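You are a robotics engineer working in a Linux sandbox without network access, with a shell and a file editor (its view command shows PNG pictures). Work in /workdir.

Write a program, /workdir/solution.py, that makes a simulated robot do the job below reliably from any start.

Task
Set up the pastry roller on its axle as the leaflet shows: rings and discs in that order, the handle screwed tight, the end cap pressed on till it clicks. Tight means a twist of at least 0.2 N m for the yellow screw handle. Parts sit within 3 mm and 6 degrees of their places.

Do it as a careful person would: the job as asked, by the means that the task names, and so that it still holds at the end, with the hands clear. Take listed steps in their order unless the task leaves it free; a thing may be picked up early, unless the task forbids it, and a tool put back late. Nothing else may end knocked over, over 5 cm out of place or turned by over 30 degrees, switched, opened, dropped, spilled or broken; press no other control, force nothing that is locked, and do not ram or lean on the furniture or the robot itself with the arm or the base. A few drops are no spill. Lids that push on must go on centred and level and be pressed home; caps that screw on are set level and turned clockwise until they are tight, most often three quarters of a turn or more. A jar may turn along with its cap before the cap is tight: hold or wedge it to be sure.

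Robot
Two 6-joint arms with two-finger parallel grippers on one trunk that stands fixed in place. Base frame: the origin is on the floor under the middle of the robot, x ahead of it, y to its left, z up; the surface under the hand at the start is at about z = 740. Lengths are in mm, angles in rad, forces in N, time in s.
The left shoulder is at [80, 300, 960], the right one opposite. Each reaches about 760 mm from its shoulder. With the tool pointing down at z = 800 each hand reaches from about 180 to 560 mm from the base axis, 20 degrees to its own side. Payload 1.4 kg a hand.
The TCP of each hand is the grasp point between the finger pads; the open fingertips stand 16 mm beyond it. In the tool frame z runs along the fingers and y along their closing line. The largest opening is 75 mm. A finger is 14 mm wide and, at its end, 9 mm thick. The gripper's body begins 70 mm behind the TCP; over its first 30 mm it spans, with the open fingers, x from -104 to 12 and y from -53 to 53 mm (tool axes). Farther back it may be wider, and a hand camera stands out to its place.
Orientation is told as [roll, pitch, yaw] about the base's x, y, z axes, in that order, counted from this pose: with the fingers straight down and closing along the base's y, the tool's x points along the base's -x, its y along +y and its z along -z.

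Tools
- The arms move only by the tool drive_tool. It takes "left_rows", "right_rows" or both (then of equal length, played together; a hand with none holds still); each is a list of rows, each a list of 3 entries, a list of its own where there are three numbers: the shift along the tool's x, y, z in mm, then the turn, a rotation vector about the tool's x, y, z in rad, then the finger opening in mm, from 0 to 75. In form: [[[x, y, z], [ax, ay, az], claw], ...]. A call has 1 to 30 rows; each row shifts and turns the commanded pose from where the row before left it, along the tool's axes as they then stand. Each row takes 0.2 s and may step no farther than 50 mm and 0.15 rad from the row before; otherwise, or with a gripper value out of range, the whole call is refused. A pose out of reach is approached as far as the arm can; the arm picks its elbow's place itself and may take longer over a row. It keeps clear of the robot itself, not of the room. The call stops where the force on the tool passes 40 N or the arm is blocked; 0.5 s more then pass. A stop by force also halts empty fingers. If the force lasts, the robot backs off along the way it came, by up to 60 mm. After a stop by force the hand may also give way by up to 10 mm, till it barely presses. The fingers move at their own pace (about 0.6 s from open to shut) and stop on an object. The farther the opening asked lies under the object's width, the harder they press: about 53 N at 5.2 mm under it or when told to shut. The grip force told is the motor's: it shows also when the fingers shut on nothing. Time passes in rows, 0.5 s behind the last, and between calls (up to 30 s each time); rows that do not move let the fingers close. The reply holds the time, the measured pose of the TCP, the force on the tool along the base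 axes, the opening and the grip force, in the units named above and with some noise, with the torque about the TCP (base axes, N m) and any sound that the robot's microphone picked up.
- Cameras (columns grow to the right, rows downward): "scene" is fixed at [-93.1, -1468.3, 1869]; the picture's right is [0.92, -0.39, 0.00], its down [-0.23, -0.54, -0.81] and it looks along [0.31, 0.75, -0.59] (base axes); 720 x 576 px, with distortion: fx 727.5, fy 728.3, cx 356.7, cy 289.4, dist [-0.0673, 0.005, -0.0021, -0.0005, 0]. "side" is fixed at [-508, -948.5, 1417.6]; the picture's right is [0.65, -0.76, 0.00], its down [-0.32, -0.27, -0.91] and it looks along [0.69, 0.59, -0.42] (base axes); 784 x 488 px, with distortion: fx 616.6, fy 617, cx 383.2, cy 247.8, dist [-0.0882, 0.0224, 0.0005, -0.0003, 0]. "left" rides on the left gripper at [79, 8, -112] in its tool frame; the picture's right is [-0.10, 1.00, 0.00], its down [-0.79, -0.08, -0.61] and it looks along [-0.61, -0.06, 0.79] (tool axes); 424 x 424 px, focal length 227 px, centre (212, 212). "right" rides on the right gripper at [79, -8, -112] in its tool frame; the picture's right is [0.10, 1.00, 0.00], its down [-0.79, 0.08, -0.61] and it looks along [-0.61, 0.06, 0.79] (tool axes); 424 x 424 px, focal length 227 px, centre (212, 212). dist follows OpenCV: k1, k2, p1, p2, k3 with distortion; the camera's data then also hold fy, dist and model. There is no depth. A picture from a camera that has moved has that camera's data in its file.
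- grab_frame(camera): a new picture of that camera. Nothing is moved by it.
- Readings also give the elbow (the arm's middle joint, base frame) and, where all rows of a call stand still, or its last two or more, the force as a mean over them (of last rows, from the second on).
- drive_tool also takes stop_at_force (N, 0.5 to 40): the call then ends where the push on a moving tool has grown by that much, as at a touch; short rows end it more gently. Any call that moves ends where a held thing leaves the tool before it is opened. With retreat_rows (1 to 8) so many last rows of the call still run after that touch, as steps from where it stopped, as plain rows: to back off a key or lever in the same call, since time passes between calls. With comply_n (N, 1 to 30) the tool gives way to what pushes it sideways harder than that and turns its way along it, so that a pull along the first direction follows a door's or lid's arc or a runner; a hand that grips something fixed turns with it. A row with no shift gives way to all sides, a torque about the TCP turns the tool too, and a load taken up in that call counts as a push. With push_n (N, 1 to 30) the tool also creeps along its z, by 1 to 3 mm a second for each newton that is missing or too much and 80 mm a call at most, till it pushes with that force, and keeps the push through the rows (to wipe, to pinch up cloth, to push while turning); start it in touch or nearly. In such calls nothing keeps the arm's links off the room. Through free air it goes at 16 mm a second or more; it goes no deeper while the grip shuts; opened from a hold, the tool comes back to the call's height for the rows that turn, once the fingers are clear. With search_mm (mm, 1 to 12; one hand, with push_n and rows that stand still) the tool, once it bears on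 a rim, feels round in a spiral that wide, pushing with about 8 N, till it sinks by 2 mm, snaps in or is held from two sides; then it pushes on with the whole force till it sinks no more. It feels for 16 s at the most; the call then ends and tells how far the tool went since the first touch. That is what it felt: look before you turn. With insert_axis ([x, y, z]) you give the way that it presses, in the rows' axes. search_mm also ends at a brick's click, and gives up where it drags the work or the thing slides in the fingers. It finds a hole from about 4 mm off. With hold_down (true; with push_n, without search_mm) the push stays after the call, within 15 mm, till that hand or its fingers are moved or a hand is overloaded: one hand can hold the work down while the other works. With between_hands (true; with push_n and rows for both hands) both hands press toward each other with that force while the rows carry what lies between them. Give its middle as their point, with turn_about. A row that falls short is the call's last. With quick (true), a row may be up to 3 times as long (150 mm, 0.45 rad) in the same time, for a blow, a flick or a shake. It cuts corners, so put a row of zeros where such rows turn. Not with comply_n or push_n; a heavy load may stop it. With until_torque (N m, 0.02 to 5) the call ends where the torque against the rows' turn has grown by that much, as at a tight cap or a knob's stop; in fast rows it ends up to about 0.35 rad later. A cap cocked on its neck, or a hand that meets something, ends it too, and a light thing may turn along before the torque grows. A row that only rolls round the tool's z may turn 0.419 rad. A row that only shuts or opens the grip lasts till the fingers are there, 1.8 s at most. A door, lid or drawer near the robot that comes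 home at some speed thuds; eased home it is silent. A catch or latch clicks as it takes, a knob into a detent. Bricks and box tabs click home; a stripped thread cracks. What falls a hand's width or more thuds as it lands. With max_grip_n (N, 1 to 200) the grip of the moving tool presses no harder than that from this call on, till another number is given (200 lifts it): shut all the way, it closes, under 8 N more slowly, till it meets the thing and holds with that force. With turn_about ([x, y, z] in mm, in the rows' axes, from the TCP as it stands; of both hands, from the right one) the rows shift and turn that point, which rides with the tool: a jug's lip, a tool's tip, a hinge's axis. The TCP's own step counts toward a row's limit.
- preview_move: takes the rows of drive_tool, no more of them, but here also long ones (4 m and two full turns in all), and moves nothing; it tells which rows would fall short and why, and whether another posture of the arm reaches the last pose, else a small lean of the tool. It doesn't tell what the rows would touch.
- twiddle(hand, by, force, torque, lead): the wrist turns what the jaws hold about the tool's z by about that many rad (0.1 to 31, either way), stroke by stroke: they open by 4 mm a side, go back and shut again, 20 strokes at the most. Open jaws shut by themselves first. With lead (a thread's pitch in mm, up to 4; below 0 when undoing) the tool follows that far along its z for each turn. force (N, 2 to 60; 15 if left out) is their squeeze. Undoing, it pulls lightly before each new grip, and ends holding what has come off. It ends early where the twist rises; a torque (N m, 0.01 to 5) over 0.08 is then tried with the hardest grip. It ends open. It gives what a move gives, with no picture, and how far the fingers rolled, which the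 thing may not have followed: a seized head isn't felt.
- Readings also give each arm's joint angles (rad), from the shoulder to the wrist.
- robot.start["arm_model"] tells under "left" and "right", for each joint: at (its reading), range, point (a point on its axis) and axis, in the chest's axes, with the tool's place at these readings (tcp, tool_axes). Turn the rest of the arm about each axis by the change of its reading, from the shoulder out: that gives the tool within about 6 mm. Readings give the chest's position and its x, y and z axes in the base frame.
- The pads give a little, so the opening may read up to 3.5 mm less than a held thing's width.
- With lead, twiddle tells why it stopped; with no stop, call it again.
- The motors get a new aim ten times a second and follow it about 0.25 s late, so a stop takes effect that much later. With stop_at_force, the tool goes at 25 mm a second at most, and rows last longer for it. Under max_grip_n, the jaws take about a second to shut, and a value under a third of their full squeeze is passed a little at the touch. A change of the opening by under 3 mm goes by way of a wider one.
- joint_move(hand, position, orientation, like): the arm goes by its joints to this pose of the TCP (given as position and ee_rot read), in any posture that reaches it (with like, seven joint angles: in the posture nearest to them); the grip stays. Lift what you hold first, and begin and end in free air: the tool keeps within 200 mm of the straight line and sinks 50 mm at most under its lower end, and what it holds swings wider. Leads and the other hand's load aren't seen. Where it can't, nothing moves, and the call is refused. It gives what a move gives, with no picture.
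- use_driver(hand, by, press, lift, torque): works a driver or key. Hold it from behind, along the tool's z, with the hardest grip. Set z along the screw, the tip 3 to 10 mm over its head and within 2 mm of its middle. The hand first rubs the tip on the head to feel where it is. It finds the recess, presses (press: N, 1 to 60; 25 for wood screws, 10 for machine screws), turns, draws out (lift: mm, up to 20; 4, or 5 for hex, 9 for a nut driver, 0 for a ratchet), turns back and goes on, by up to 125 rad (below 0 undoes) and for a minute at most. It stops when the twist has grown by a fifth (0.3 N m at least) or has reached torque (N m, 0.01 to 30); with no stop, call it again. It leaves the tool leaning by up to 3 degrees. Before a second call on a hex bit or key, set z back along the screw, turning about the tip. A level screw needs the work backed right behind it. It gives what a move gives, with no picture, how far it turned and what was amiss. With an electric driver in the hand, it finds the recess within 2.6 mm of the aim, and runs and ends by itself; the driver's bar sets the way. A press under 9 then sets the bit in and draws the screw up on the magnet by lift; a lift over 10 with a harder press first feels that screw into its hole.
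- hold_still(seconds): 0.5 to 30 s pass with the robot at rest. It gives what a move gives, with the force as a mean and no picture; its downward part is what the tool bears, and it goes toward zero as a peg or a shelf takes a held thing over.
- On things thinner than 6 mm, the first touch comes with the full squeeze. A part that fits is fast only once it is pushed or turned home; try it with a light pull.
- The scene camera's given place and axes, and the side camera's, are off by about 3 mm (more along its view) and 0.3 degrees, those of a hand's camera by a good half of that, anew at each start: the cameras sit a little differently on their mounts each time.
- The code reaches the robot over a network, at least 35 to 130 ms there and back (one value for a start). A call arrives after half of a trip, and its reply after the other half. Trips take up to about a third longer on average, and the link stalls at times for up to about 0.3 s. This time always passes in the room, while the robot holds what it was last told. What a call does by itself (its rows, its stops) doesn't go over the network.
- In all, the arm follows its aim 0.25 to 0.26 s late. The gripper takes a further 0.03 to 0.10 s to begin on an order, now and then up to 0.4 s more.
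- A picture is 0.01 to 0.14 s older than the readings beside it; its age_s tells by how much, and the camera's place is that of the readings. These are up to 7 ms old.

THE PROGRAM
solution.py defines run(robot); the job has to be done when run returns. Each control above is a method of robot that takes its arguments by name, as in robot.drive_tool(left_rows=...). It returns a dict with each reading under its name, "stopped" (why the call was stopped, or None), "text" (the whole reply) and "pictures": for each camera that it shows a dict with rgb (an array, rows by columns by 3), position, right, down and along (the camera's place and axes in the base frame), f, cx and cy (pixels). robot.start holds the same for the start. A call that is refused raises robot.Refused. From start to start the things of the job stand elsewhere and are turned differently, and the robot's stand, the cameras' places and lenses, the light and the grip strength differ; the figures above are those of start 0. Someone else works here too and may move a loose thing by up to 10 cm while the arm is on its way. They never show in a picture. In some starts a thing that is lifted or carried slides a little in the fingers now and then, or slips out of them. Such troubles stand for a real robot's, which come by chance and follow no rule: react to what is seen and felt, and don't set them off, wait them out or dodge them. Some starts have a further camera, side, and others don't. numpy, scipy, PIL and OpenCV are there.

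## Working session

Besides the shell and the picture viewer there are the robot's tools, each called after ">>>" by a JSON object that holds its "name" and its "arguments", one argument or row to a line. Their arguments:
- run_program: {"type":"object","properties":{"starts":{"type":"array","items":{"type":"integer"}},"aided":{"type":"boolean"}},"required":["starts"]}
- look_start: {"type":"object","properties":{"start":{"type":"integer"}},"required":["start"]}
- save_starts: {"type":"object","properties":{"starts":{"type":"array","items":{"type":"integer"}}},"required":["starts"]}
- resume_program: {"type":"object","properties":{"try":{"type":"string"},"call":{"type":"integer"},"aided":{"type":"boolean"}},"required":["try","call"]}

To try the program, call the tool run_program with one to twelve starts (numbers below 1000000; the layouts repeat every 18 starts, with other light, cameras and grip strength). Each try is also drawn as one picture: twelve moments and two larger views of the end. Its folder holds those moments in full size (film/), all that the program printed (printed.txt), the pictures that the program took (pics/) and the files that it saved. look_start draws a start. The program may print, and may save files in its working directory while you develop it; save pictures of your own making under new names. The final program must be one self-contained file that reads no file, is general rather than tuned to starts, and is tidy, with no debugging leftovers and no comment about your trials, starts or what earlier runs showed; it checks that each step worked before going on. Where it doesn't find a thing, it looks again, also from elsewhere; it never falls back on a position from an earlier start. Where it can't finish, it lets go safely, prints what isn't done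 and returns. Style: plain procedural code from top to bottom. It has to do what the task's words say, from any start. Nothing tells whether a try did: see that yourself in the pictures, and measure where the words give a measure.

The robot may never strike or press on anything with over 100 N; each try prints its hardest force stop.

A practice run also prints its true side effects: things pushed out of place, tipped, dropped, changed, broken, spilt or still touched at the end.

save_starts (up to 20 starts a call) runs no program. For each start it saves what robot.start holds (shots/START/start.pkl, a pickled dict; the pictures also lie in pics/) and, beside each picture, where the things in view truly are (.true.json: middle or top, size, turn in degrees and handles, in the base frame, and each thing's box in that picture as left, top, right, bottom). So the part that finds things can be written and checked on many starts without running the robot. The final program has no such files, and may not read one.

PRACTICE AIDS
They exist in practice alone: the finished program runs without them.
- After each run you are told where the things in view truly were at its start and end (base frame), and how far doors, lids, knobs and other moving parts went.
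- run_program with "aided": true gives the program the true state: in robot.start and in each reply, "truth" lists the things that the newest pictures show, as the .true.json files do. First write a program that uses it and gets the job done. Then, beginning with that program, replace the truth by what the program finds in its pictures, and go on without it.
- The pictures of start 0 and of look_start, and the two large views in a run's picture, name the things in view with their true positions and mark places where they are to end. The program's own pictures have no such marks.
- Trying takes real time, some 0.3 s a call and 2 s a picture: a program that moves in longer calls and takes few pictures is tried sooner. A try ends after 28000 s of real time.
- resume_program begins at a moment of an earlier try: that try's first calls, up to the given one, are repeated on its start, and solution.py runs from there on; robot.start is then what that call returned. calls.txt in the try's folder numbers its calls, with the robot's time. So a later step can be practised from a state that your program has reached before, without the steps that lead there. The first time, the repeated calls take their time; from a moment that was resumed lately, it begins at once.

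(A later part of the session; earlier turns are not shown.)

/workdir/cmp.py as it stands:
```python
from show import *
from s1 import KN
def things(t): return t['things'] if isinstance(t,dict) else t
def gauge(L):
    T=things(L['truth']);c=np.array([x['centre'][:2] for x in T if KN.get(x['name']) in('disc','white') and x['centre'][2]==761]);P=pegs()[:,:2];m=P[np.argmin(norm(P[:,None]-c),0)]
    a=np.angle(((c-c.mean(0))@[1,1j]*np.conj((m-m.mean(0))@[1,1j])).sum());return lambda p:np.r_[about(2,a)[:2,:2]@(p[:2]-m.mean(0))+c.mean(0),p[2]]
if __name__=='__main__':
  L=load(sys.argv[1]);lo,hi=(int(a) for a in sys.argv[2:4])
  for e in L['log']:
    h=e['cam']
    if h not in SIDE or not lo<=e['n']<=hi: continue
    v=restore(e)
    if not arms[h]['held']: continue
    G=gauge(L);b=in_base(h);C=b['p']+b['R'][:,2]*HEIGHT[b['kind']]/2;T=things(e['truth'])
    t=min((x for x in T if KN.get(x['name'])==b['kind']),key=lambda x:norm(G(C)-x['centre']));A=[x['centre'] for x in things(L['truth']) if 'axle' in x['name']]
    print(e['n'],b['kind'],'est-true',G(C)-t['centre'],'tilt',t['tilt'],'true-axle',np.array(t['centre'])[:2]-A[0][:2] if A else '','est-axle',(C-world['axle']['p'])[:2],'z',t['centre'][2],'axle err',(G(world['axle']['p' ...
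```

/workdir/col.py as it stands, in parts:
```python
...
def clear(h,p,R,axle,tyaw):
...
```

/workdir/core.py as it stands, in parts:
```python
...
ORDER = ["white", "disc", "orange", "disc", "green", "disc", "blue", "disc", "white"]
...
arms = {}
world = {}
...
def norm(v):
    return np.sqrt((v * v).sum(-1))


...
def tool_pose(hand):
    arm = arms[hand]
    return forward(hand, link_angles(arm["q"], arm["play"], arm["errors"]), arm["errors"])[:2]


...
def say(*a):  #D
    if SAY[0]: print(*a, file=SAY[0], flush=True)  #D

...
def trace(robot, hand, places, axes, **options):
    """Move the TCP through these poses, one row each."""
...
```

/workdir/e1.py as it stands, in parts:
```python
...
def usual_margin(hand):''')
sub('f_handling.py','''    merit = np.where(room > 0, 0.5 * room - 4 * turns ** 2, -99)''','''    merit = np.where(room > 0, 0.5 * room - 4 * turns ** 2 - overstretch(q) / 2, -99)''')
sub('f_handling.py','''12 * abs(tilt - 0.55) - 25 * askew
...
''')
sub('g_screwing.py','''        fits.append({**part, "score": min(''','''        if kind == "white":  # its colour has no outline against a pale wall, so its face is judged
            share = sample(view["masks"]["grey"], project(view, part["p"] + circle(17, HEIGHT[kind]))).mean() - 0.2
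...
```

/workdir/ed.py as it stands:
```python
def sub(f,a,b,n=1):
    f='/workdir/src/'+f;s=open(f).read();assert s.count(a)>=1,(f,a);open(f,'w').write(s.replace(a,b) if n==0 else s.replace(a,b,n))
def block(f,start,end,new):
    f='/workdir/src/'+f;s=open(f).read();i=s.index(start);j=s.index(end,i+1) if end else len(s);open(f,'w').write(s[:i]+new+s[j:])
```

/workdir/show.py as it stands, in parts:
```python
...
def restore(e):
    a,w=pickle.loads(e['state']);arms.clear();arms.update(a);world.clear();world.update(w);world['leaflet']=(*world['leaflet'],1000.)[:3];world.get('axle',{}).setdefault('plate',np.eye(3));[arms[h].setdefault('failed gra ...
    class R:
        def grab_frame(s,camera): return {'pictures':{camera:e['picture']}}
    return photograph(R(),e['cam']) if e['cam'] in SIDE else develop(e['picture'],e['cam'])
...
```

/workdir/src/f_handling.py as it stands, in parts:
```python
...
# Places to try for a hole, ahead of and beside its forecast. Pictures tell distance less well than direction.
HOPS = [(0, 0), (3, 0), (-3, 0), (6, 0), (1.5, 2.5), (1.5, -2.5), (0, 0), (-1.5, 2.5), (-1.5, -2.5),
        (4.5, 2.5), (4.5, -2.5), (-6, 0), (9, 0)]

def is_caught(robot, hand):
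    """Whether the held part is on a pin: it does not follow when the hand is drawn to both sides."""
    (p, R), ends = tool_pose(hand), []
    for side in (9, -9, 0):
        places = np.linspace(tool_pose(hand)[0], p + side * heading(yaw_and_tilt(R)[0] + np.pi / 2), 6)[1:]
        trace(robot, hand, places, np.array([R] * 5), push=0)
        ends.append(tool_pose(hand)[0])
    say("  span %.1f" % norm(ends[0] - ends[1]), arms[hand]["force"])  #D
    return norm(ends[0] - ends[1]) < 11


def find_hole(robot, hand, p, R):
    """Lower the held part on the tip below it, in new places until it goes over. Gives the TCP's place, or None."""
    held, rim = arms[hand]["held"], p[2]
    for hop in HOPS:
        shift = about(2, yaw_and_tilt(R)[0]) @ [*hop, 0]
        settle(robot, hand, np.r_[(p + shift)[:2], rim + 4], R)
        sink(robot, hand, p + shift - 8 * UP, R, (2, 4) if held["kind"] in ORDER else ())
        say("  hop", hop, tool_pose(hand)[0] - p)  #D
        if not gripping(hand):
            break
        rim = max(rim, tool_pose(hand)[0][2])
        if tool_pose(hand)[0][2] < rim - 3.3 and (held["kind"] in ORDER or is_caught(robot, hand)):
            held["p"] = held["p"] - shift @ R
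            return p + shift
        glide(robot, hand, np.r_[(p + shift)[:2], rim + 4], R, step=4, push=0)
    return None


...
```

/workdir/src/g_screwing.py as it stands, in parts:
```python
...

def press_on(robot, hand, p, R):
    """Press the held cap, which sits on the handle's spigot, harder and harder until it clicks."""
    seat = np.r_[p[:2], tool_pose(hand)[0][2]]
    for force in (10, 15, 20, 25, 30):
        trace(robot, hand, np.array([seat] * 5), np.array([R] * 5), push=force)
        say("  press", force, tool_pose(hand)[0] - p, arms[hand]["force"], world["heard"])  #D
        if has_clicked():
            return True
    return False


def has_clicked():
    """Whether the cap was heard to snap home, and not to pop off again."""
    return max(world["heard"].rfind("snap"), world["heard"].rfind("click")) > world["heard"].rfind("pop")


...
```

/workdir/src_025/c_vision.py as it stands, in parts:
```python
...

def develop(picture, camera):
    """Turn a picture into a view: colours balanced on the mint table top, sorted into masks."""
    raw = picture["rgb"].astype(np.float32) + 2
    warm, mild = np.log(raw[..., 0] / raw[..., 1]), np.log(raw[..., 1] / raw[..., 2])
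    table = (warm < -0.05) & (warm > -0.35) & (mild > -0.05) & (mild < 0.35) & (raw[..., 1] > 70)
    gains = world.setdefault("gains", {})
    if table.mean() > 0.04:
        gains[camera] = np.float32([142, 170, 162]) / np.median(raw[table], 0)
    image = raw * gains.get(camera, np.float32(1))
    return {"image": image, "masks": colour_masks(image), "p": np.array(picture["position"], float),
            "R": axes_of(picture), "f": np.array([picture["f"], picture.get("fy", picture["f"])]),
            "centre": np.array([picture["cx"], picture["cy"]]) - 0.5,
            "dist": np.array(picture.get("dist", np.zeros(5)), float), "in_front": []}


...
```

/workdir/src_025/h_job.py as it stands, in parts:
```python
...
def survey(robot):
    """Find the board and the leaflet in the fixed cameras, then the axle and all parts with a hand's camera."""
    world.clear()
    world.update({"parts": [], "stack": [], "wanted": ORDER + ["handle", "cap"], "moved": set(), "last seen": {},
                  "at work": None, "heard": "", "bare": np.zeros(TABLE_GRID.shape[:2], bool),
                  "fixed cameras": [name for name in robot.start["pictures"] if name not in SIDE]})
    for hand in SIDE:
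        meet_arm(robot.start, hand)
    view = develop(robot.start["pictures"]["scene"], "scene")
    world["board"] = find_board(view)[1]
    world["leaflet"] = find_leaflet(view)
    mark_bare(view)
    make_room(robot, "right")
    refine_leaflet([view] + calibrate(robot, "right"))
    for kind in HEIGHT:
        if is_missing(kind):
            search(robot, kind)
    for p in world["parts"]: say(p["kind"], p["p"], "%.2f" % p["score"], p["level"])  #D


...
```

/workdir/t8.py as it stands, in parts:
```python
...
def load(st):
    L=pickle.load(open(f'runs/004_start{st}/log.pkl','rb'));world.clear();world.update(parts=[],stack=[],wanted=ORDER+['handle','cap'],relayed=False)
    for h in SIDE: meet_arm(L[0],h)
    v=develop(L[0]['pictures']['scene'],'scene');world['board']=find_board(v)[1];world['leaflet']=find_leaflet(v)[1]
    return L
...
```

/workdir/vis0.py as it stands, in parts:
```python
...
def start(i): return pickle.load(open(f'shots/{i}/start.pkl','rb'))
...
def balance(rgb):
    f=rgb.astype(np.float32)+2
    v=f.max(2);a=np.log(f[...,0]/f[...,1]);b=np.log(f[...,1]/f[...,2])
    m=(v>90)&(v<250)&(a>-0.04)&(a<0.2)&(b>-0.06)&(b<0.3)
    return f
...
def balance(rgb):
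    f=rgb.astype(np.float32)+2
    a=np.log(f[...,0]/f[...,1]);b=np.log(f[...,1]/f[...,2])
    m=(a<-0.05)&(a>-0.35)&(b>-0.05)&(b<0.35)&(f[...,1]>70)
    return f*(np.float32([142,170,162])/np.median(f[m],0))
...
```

View /workdir/v/a.png

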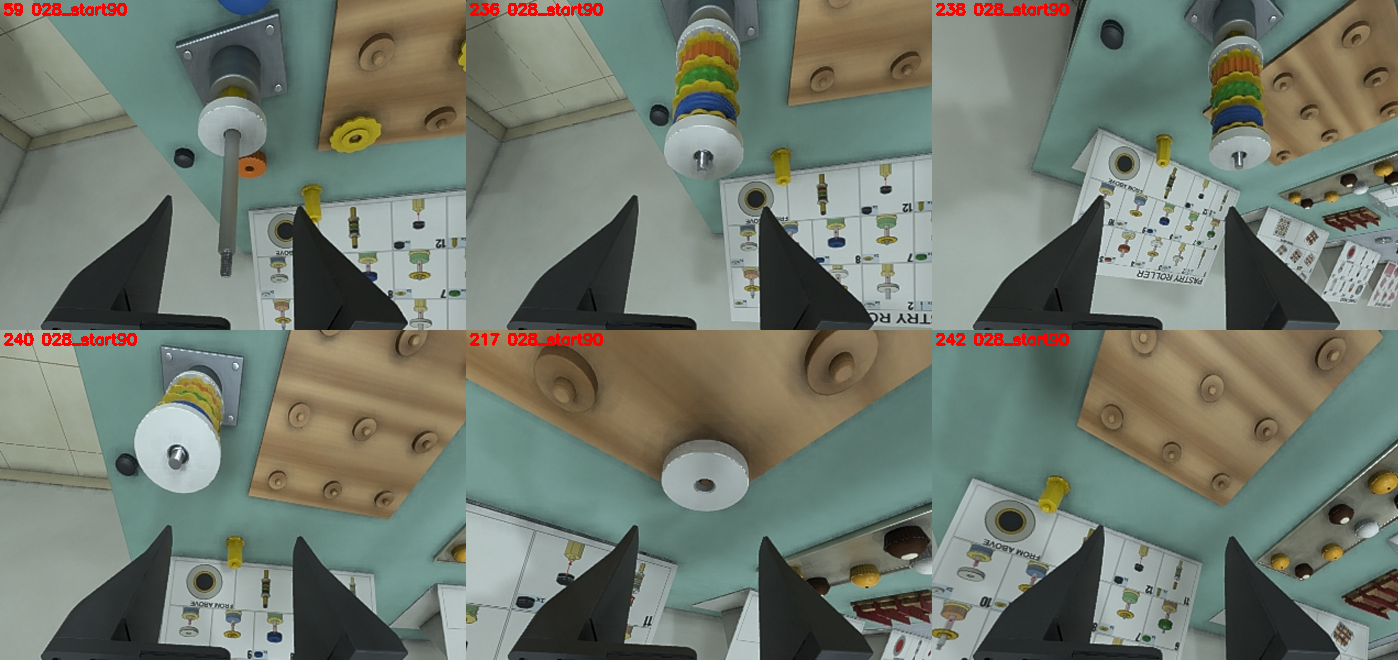

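```bash
cd /workdir; cat > t63.py <<'EOF'
from cmp import *
for f in sorted(glob.glob('runs/028*/log.pkl')):
    L=pickle.load(open(f,'rb'));G={}
    for e in L['log']:
        raw=e['picture']['rgb'].astype(np.float32)[::2,::2]+2
        warm, mild = np.log(raw[..., 0] / raw[..., 1]), np.log(raw[..., 1] / raw[..., 2])
        t = (warm < -0.05) & (warm > -0.35) & (mild > -0.05) & (mild < 0.35) & (raw[..., 1] > 70)
        if t.mean()<.04: continue
        a=np.median(raw[t],0);t2=t&(warm<np.percentile(warm[t],8)+.08);b=np.median(raw[t2],0)
        G.setdefault(e['cam'],[]).append([np.log(a[0]/a[1]),np.log(b[0]/b[1]),np.log(b[1]/b[2]),b[1]/100,t2.mean()])
    for c,g in G.items():
        g=np.array(g);print(f[9:17],c,len(g),*[np.percentile(g[:,k],[0,10,50,90,100]) for k in range(4)])
EOF
python3 t63.py
```

```text
start117 right 68 [-0.2 -0.2 -0.2 -0.2 -0.1] [-0.2 -0.2 -0.2 -0.2 -0.1] [0.1 0.1 0.1 0.2 0.2] [1.2 1.2 1.3 1.4 1.5]
start118 right 68 [-0.2 -0.2 -0.2 -0.2 -0.2] [-0.2 -0.2 -0.2 -0.2 -0.2] [0.1 0.2 0.2 0.2 0.2] [1.2 1.3 1.4 1.5 1.5]
start119 right 53 [-0.2 -0.2 -0.2 -0.2 -0.2] [-0.2 -0.2 -0.2 -0.2 -0.2] [0.1 0.1 0.1 0.1 0.2] [1.4 1.5 1.7 1.8 2. ]
start119 left 24 [-0.2 -0.2 -0.2 -0.2 -0.2] [-0.2 -0.2 -0.2 -0.2 -0.2] [0.1 0.1 0.1 0.1 0.1] [1.5 1.6 1.8 1.9 2. ]
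start120 right 32 [-0.1 -0.1 -0.1 -0.1 -0.1] [-0.1 -0.1 -0.1 -0.1 -0.1] [0.2 0.2 0.2 0.2 0.2] [1.  1.  1.2 1.3 1.4]
start120 left 49 [-0.1 -0.1 -0.1 -0.1 -0.1] [-0.1 -0.1 -0.1 -0.1 -0.1] [0.1 0.2 0.2 0.2 0.2] [1.1 1.3 1.4 1.5 1.6]
start121 right 69 [-0.2 -0.2 -0.2 -0.2 -0.2] [-0.2 -0.2 -0.2 -0.2 -0.2] [0.1 0.1 0.1 0.2 0.2] [0.9 1.1 1.2 1.3 1.4]
start121 scene 1 [-0.2 -0.2 -0.2 -0.2 -0.2] [-0.2 -0.2 -0.2 -0.2 -0.2] [0.1 0.1 0.1 0.1 0.1] [1.3 1.3 1.3 1.3 1.3]
start121 side 1 [-0.2 -0.2 -0.2 -0.2 -0.2] [-0.2 -0.2 -0.2 -0.2 -0.2] [0.1 0.1 0.1 0.1 0.1] [1.4 1.4 1.4 1.4 1.4]
start121 left 19 [-0.3 -0.2 -0.2 -0.1 -0.1] [-0.3 -0.3 -0.3 -0.2 -0.1] [0.1 0.1 0.1 0.1 0.1] [1.1 1.3 1.4 1.5 1.6]
start122 right 48 [-0.2 -0.2 -0.1 -0.1 -0.1] [-0.2 -0.2 -0.1 -0.1 -0.1] [0.1 0.1 0.2 0.2 0.2] [1.2 1.3 1.5 1.6 1.6]
start122 left 35 [-0.2 -0.2 -0.2 -0.1 -0.1] [-0.2 -0.2 -0.2 -0.1 -0.1] [0.2 0.2 0.2 0.2 0.2] [1.5 1.6 1.8 2.  2.2]
start123 right 32 [-0.2 -0.2 -0.2 -0.2 -0.2] [-0.2 -0.2 -0.2 -0.2 -0.2] [0.1 0.1 0.1 0.1 0.1] [1.2 1.2 1.4 1.4 1.5]
start123 left 52 [-0.2 -0.2 -0.2 -0.2 -0.2] [-0.2 -0.2 -0.2 -0.2 -0.2] [0.1 0.1 0.1 0.1 0.1] [1.3 1.5 1.6 1.7 2. ]
start124 right 69 [-0.2 -0.1 -0.1 -0.1 -0.1] [-0.2 -0.2 -0.1 -0.1 -0.1] [0.1 0.1 0.1 0.1 0.2] [1.2 1.3 1.4 1.6 1.7]
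start125 right 38 [-0.2 -0.2 -0.2 -0.2 -0.2] [-0.2 -0.2 -0.2 -0.2 -0.2] [0.1 0.1 0.1 0.1 0.1] [1.3 1.5 1.6 1.6 1.8]
start125 left 50 [-0.2 -0.2 -0.2 -0.2 -0.2] [-0.2 -0.2 -0.2 -0.2 -0.2] [0.1 0.1 0.1 0.1 0.1] [1.2 1.6 1.7 1.8 1.9]
start90/ right 70 [-0.3 -0.2 -0.1 -0.1 -0.1] [-0.3 -0.3 -0.3 -0.3 -0.3] [0.  0.1 0.1 0.1 0.1] [1.1 1.2 1.3 1.4 1.5]
start90/ scene 1 [-0.2 -0.2 -0.2 -0.2 -0.2] [-0.2 -0.2 -0.2 -0.2 -0.2] [0.1 0.1 0.1 0.1 0.1] [1.3 1.3 1.3 1.3 1.3]
start90/ side 1 [-0.2 -0.2 -0.2 -0.2 -0.2] [-0.2 -0.2 -0.2 -0.2 -0.2] [0.1 0.1 0.1 0.1 0.1] [1.3 1.3 1.3 1.3 1.3]
start90/ left 29 [-0.2 -0.2 -0.2 -0.2 -0.1] [-0.2 -0.2 -0.2 -0.2 -0.2] [0.1 0.1 0.1 0.1 0.1] [1.1 1.2 1.4 1.4 1.5]
start95/ right 58 [-0.2 -0.2 -0.2 -0.2 -0.2] [-0.2 -0.2 -0.2 -0.2 -0.2] [0.1 0.1 0.1 0.1 0.2] [1.2 1.4 1.6 1.7 1.8]
start95/ left 21 [-0.2 -0.2 -0.1 -0.1 -0.1] [-0.2 -0.2 -0.2 -0.1 -0.1] [0.1 0.1 0.1 0.2 0.2] [1.3 1.3 1.5 1.7 1.8]
start97/ right 75 [-0.2 -0.2 -0.2 -0.2 -0.2] [-0.2 -0.2 -0.2 -0.2 -0.2] [0.1 0.1 0.1 0.1 0.1] [1.1 1.3 1.4 1.5 1.5]
start97/ left 14 [-0.2 -0.2 -0.2 -0.2 -0.2] [-0.2 -0.2 -0.2 -0.2 -0.2] [0.1 0.1 0.1 0.1 0.1] [1.3 1.4 1.4 1.5 1.5]
```

```bash
cd /workdir; awk '/SAVED a_10/{f=1} f' runs/028_start121/say.txt | grep -v "settle\|NOTE ..stops so far: [0-9]*'\]\|refit\|bearing" | cut -c1-130 | awk '/PLAN/{n++} n>=2' | head -42; for s in 97 122 119; do echo; awk '/SAVED a_10/{f=1} f' runs/028_start$s/say.txt | grep -E "  hop|span|PLAN" | cut -c1-50 | tr '\n' ';' | sed 's/  */ /g'; done
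```

```text
PLAN cap [637.2  -33.52 740.  ] ('left', np.float64(-0.8730224228392629), np.float64(0.8726646259971648), None)
  travel left 1 22.0 [634.74 -30.59 802.15]
 [417] picture left
  seen cap [635.03 -41.61 740.  ] [-2.17 -8.09  0.  ] [0. 0. 1.] 0.62 True [0.37 0.51 0.96]
  grip 26.1 [ 1.36 -0.37  1.87]
 [431] picture left
  hold [12.94 -0.03 14.19] [-0.96 -0.3  -1.38] [ 0.01  0.01 -0.01] 0.84 0.84 26.1
  travel left 2 22.0 [ 514.68 -100.96 1031.42]
 [433] picture left
  hold [11.97 -0.33 12.81] [ 0.46 -0.05 -0.71] [ 0.01  0.01 -0.01] 0.75 0.75 26.1
 [435] picture left
  hold [12.44 -0.39 12.1 ] [ 0.25  0.06 -0.59] [ 0.    0.   -0.01] 0.76 0.76 26.1
  sink [ 2.24 -2.28  9.4 ] [ 2.5 -3.3  2.5]
  hop (0, 0) [ 2.24 -2.28  1.4 ]
  sink [ 3.3  -2.75  5.23] [ 4.  -4.9  1.7]
  hop (3, 0) [ 5.55 -4.73 -2.77]
  span 8.1 [ 0.1 -0.5  0.4]
  press 10 [ 4.98 -4.23  0.3 ] [-2.5  2.4  5.6] 
  press 15 [ 7.07 -5.86 -0.34] [-3.   3.   9.2] 
 [452] NOTE ['stops so far: 1', 'stopped in row 5 (left hand): the arm was blocked; the commanded pose is now the measured one']
  press 20 [ 13.32 -11.84   5.97] [ 0.7 -1.9  1.4] 
 [453] NOTE ['stops so far: 2', 'stopped in row 8 (left hand): the arm was blocked; the commanded pose is now the measured one']
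  press 25 [ 17.08 -14.25  -1.  ] [-0.7 -1.1  0.5] 
 [454] NOTE ['stops so far: 3', 'stopped in row 9 (left hand): the arm was blocked; the commanded pose is now the measured one']
  press 30 [ 21.73 -17.92  -7.15] [-1.   1.4  3.1] 
  travel left 2 22.0 [442.64  46.06 795.14]
 [456] NOTE ['left hand out of reach, approached as far as the arm can: row 1 (row 1: the arm is stretched; short by 10.0 mm and 0
  travel left 2 22.0 [377.96 -10.67 795.14]
 [459] picture left
  hold [14.68 -0.32  9.27] [-0.27 -0.15 -1.02] [ 0.01 -0.02 -0.01] 0.69 0.69 26.0
 [461] picture left
  hold [14.41 -0.47  8.25] [-1.1   0.15 -0.69] [-0.08  0.02  0.09] 0.56 0.69 26.0
  sink [0.16 0.51 1.36] [-1.   0.5  1.5]
PLAN cap [376.03  -8.68 748.  ] ('right', np.float64(0.7447400894241706), np.float64(0.5235987755982988), None)
  travel left 1 22.0 [ 209.55  463.61 1074.27]
PLAN cap [376.03  -8.68 748.  ] ('right', np.float64(0.7447400894241706), np.float64(0.5235987755982988), None)
  travel right 2 22.0 [374.19 -10.38 811.86]
 [476] picture right
  seen cap [371.12  -2.48 748.  ] [-4.91  6.2   0.  ] [0. 0. 1.] 1.00 True [0.97 0.55 1.  ]
  grip 26.5 [ 0.21 -0.08  1.07]
 [483] picture right
  hold [ 7.95 -0.   18.43] [-0.34  0.06 -0.23] [-0.    0.01  0.  ] 0.91 0.91 26.5

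PLAN cap [ 524.25 -257.2 740. ] ('right', np.fl;PLAN cap [ 524.25 -257.2 740. ] ('right', np.fl; hop (0, 0) [ 0.48 -0.31 1.7 ]; hop (3, 0) [6.08 1.72 1.58]; hop (-3, 0) [-2.31 -0.63 0.9 ]; hop (6, 0) [9.5 2.22 1.34]; hop (1.5, 2.5) [2.95 3.52 1.62]; hop (1.5, -2.5) [ 6.39 -0.1 1.81]; hop (0, 0) [4.27 2.04 2.02]; hop (-1.5, 2.5) [0.44 3.24 1.51]; hop (-1.5, -2.5) [ 1.29 -2.39 -4.13]; span 14.3 [2.7 0.6 2. ]; hop (4.5, 2.5) [6.45 5.15 1.85]; hop (4.5, -2.5) [9.85 0.68 1.92]; hop (-6, 0) [-1.59 0.05 1.47]; hop (9, 0) [13.37 4.32 1.92];PLAN cap [420.03 -28.68 748. ] ('right', np.float; hop (0, 0) [ 1.05 0.36 -3.65]; span 13.4 [-3. -1.3 -1.6]; hop (3, 0) [6.59 1.03 1.74]; hop (-3, 0) [0.1 1.68 1.87]; hop (6, 0) [8.86 1.1 1.76]; hop (1.5, 2.5) [4.25 5.33 2.08]; hop (1.5, -2.5) [ 5.28 -1.75 1.58]; hop (0, 0) [ 1.21 1.42 -4.43]; span 10.6 [-4.1 -0.6 -1.3];
PLAN cap [622.91 -41.34 740. ] ('left', np.float6;PLAN cap [622.91 -41.34 740. ] ('left', np.float6; hop (0, 0) [ 1.57 -0.87 0.46]; hop (3, 0) [ 4.52 -5.18 0.98]; hop (-3, 0) [-1.69 1. -4.18]; span 11.2 [-0.4 -0.5 -0.8]; hop (6, 0) [ 6.31 -5.89 2.04]; hop (1.5, 2.5) [ 6.45 -2.13 0.89]; hop (1.5, -2.5) [ 2.39 -5.83 0.86]; hop (0, 0) [ 2.02 -1.69 -0.77]; hop (-1.5, 2.5) [ 4.12 -0.51 1.06]; hop (-1.5, -2.5) [-0.42 -4.06 0.3 ]; hop (4.5, 2.5) [ 8.11 -3.02 0.75]; hop (4.5, -2.5) [ 5.28 -7.74 1.06]; hop (-6, 0) [0.27 0.61 1.16]; hop (9, 0) [ 8.6 -8.57 0.47];PLAN cap [356.03 27.32 748. ] ('left', np.float6; hop (0, 0) [ 2.41 -1.77 1.03]; hop (3, 0) [ 6.08 -5.5 1.33]; hop (-3, 0) [-0.07 0.71 -5.52]; span 14.7 [ 3.6 -2.9 3.1]; hop (6, 0) [ 8.41 -6.46 0.82]; hop (1.5, 2.5) [ 4.32 -0.98 1.21]; hop (1.5, -2.5) [ 2. -5.42 1.49]; hop (0, 0) [ 2.92 -2.91 0.48]; hop (-1.5, 2.5) [4.05 0.29 1.86]; hop (-1.5, -2.5) [-1.3 -2.49 -5.74]; span 10.9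 [-2. 1.4 -1. ];
PLAN cap [643.62 33.28 740. ] ('left', np.float6;PLAN cap [643.62 33.28 740. ] ('left', np.float6; hop (0, 0) [ 0.83 -1.72 -0.62]; hop (3, 0) [ 4.78 -4.52 1.15]; hop (-3, 0) [-1.35 1.28 1.07]; hop (6, 0) [ 6.31 -6.89 0.57]; hop (1.5, 2.5) [ 6.92 -0.7 1.92]; hop (1.5, -2.5) [ 1.85 -5.35 1.89]; hop (0, 0) [ 1.67 -1.27 -4.85]; span 9.4 [-1.9 1.6 -0.8];
```

```bash
cd /workdir; sed -i 's/print(f\[9:17\],c,len(g),.*/print(f[9:17],c,len(g),*[np.round(100*np.percentile(g[:,k],[0,10,50,90,100])).astype(int) for k in range(3)])/' t63.py; python3 t63.py | grep -v "scene\|side"; python3 - <<'EOF'
import glob,re,numpy as np
def vecs(l): return [np.array(x.split(),float) for x in re.findall(r'\[([-\d\.e\+ ]+)\]',l)]
for f in sorted(glob.glob('runs/02[258]*/say.txt')):
    L=open(f).read().split('\n');out=[]
    for i,l in enumerate(L):
        if l.startswith(('  sink','  stir')): s=vecs(l)[0]
        if l.startswith('  press 10'): a=vecs(l)[0]
        if l.startswith('  press') and 'snap' in l: out.append('%.1f/%.1f'%(np.hypot(*(vecs(l)[0]-a)[:2]),np.hypot(*(vecs(l)[0])[:2])))
    print(*out,end=' ')
EOF
```

```text
start117 right 68 [-18 -17 -16 -15 -14] [-18 -17 -16 -15 -14] [12 13 14 15 16]
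start118 right 68 [-19 -18 -17 -16 -16] [-19 -18 -17 -17 -16] [14 15 16 17 17]
start119 right 53 [-19 -18 -17 -17 -16] [-19 -18 -17 -17 -16] [12 13 13 14 16]
start119 left 24 [-17 -17 -17 -16 -15] [-17 -17 -17 -16 -16] [11 12 12 13 13]
start120 right 32 [-10 -10  -9  -9  -8] [-10 -10  -9  -9  -8] [16 17 18 18 19]
start120 left 49 [-14 -14 -13 -12 -11] [-14 -14 -13 -12 -11] [15 16 17 18 18]
start121 right 69 [-19 -19 -18 -17 -16] [-19 -19 -18 -17 -17] [13 13 14 15 16]
start121 left 19 [-27 -25 -19  -9  -8] [-29 -29 -28 -21  -8] [5 6 7 9 9]
start122 right 48 [-16 -15 -15 -14 -13] [-16 -15 -15 -14 -13] [13 14 15 16 19]
start122 left 35 [-16 -15 -15 -14 -14] [-16 -16 -15 -14 -14] [15 16 17 18 21]
start123 right 32 [-20 -20 -19 -19 -18] [-20 -20 -19 -19 -18] [10 11 11 12 13]
start123 left 52 [-21 -21 -20 -19 -18] [-21 -21 -20 -19 -18] [ 8  9 10 11 12]
start124 right 69 [-16 -15 -14 -14 -13] [-16 -15 -14 -14 -13] [12 13 13 14 16]
start125 right 38 [-19 -18 -17 -16 -16] [-19 -18 -17 -17 -16] [ 8  9  9 10 12]
start125 left 50 [-20 -19 -19 -18 -17] [-20 -19 -19 -18 -18] [7 7 8 9 9]
start90/ right 70 [-27 -24  -9  -7  -6] [-29 -28 -27 -27 -25] [5 6 7 7 8]
start90/ left 29 [-23 -22 -22 -19 -12] [-23 -23 -23 -22 -21] [ 7  8  8  9 10]
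start95/ right 58 [-20 -19 -18 -18 -17] [-20 -19 -19 -18 -17] [12 13 14 15 15]
start95/ left 21 [-17 -16 -15 -14 -13] [-17 -16 -15 -14 -13] [13 14 14 17 18]
start97/ right 75 [-24 -23 -23 -22 -21] [-24 -24 -23 -22 -22] [10 10 11 12 12]
start97/ left 14 [-21 -20 -20 -19 -19] [-21 -21 -20 -19 -19] [10 11 12 12 13]
0.3/1.6 0.9/3.7 1.1/0.7  0.3/4.1 1.2/1.5 0.9/1.3  0.7/0.5 1.4/2.0 0.0/1.9 0.0/0.2 0.7/1.2 2.4/5.0 0.4/2.0 1.4/3.5 0.5/1.9  0.2/3.3 1.2/1.7  0.7/1.2 0.0/3.3 1.2/1.6 0.9/1.1 0.5/2.2 0.9/4.9 1.4/1.0 1.0/3.7 2.4/4.5 0.4/2.1 0.9/1.4 1.8/4.4  1.0/4.2 1.6/2.9 
```

```bash
cd /workdir; python3 - <<'EOF'
from ed import *
block('c_vision.py','def develop(','    return {"image": image','''def balance(raw, camera):
    """Gains that give the table top its mint colour.

    It is the greenest large patch of pale pixels. Where it is not in view, the camera's last gains are kept.
    """
    warm, mild = np.log(raw[..., 0] / raw[..., 1]), np.log(raw[..., 1] / raw[..., 2])
    warm = np.where((warm > -0.45) & (mild > -0.03) & (mild < 0.3) & (raw[..., 1] > 70), warm, 1)
    table = warm < min(np.percentile(warm, 2.5) + 0.1, 0.02)
    if table.mean() > 0.04:
        tints = world["tints"].setdefault(camera, [])
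        tints.append(np.median(warm[table]))
        if tints[-1] < np.percentile(tints, 25) + 0.05:
            world["gains"][camera] = np.float32([142, 170, 162]) / np.median(raw[table], 0)
    return world["gains"].get(camera, np.float32(1))


def develop(picture, camera):
    """Turn a picture into a view: colours balanced and sorted into masks."""
    raw = picture["rgb"].astype(np.float32) + 2
    image = raw * balance(raw[::2, ::2], camera)
''')
sub('h_job.py','''"at work": None, "heard": "", "bare"''','''"at work": None, "heard": "", "tints": {}, "gains": {}, "bare"''')
sub('f_handling.py','''HOPS = [(0, 0), (3, 0), (-3, 0), (6, 0), (1.5, 2.5), (1.5, -2.5), (0, 0), (-1.5, 2.5), (-1.5, -2.5),
        (4.5, 2.5), (4.5, -2.5), (-6, 0), (9, 0)]''','''HOPS = [(0, 0), (-3, 0), (3, 0), (-1.5, 2.5), (-1.5, -2.5), (0, 0), (-6, 0), (6, 0), (1.5, 2.5), (1.5, -2.5),
        (-4.5, 2.5), (-4.5, -2.5), (4.5, 2.5), (4.5, -2.5)]''')
sub('f_handling.py','return norm(ends[0] - ends[1]) < 11','return norm(ends[0] - ends[1]) < 12')
sub('f_handling.py','(held["kind"] in ORDER or is_caught(robot, hand))','(held["kind"] != "handle" or is_caught(robot, hand))')
block('g_screwing.py','def press_on(','def has_clicked(','''def press_on(robot, hand, p, R):
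    """Press the held cap, which sits on the handle's spigot, harder and harder until it clicks or starts to skid."""
    seat = tool_pose(hand)[0]
    for force in (10, 15, 20, 25, 30):
        steady = trace(robot, hand, np.array([[*p[:2], seat[2]]] * 5), np.array([R] * 5), push=force)
        say("  press", force, tool_pose(hand)[0] - seat, arms[hand]["force"], world["heard"])  #D
        if has_clicked() or not steady or norm((tool_pose(hand)[0] - seat)[:2]) > 4 + force / 10:
            break
    return has_clicked()


''')
s=open('show.py').read().replace("world.clear();world.update(w);","world.clear();world.update({'tints':{},**w});")
open('show.py','w').write(s)
EOF
python3 build.py; ls shots | wc -l; cat > t63.py <<'EOF'
from cmp import *
def old(raw):
    warm, mild = np.log(raw[..., 0] / raw[..., 1]), np.log(raw[..., 1] / raw[..., 2])
    t = (warm < -0.05) & (warm > -0.35) & (mild > -0.05) & (mild < 0.35) & (raw[..., 1] > 70)
    return np.float32([142, 170, 162])/np.median(raw[t],0)
ch=lambda g:100*np.array([np.log(g[1]/g[0]),np.log(g[2]/g[1]),np.log(g[1])])
for f in sorted(glob.glob('runs/028*/log.pkl')):
    L=pickle.load(open(f,'rb'));G={};world.update(tints={},gains={})
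    for e in L['log']:
        raw=e['picture']['rgb'].astype(np.float32)[::2,::2]+2
        G.setdefault(e['cam'],[]).append(np.r_[ch(balance(raw,e['cam'])),ch(old(raw))])
    for c,g in G.items():
        g=np.array(g);print(f[9:17],c,len(g),np.percentile(g[:,0],[0,50,100]).round(),'first',g[0,0].round(),'diff',np.median(g[:,:3]-g[:,3:],0).round(1),end=' | ')
    print()
o=[]
for f in sorted(glob.glob('shots/*/start.pkl')):
    S=pickle.load(open(f,'rb'))
    for c in ('scene','side'):
        if c in S['pictures']:
            world.update(tints={},gains={});raw=S['pictures'][c]['rgb'].astype(np.float32)[::2,::2]+2;g=balance(raw,c)
            o.append('%s%s %d/%d'%(f.split('/')[1],c[1],ch(g)[0],ch(old(raw))[0]) if np.ndim(g) else f+c+' NONE')
print(*o,sep='; ')
EOF
python3 t63.py
```

```text
18
start117 right 68 [0. 2. 4.] first 2.0 diff [0. 0. 0.] | 
start118 right 68 [-1.  1.  2.] first 1.0 diff [0. 0. 0.] | 
start119 right 53 [-1.  1.  2.] first 1.0 diff [0. 0. 0.] | start119 left 27 [1. 1. 3.] first 2.0 diff [0. 0. 0.] | 
start120 right 32 [ 8.  9. 10.] first 8.0 diff [0. 0. 0.] | start120 left 50 [4. 5. 7.] first 5.0 diff [0. 0. 0.] | 
start121 right 69 [-1.  0.  2.] first -1.0 diff [0. 0. 0.] | start121 scene 1 [-1. -1. -1.] first -1.0 diff [-0.8 -0.1 -0.8] | start121 side 1 [2. 2. 2.] first 2.0 diff [ 0.  -0.8  0. ] | start121 left 19 [-11. -10.  -7.] first -11.0 diff [-9.4  0.9  8.2] | 
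start122 right 48 [2. 3. 5.] first 4.0 diff [0. 0. 0.] | start122 left 38 [2. 3. 6.] first 3.0 diff [0. 0. 0.] | 
start123 right 32 [-2. -1. -0.] first -1.0 diff [0. 0. 0.] | start123 left 52 [-3. -2. -0.] first -1.0 diff [0. 0. 0.] | 
start124 right 69 [2. 4. 5.] first 4.0 diff [0. 0. 0.] | 
start125 right 38 [-1.  1.  2.] first 1.0 diff [0. 0. 0.] | start125 left 50 [-2. -1.  0.] first -0.0 diff [0. 0. 0.] | 
start90/ right 70 [-11.  -9.  -7.] first -9.0 diff [-18.2   1.2  12.2] | start90/ scene 1 [-1. -1. -1.] first -1.0 diff [-1.7  0.8 -0.8] | start90/ side 1 [-4. -4. -4.] first -4.0 diff [-1.7 -0.1 -0.8] | start90/ left 29 [-5. -4. -2.] first -5.0 diff [-0.7  0.3 -1.4] | 
start95/ right 58 [-2. -1.  1.] first -0.0 diff [0. 0. 0.] | start95/ left 24 [1. 3. 5.] first 3.0 diff [0. 0. 0.] | 
start97/ right 75 [-6. -5. -4.] first -5.0 diff [-0.5 -0.1 -0.7] | start97/ left 18 [-3. -2. -1.] first -2.0 diff [0. 0. 0.] | 
0c 1/1; 0i 1/1; 1c -1/-1; 1i 0/0; 10c -2/-2; 10i 0/0; 11c 0/1; 11i -3/-3; 12c -1/0; 12i 0/0; 13c 0/0; 13i -1/0; 14c -4/-3; 14i -1/0; 15c -3/-2; 15i 3/3; 16c 4/4; 16i 3/4; 17c 0/0; 17i 4/4; 2c 2/2; 2i 3/3; 3c 8/8; 3i 10/11; 4c 8/8; 4i 3/3; 5c 4/4; 5i 0/0; 6c 3/3; 6i 9/9; 7c 9/10; 7i 10/10; 8c 8/8; 8i 14/11; 9c 7/7; 9i 2/3
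```

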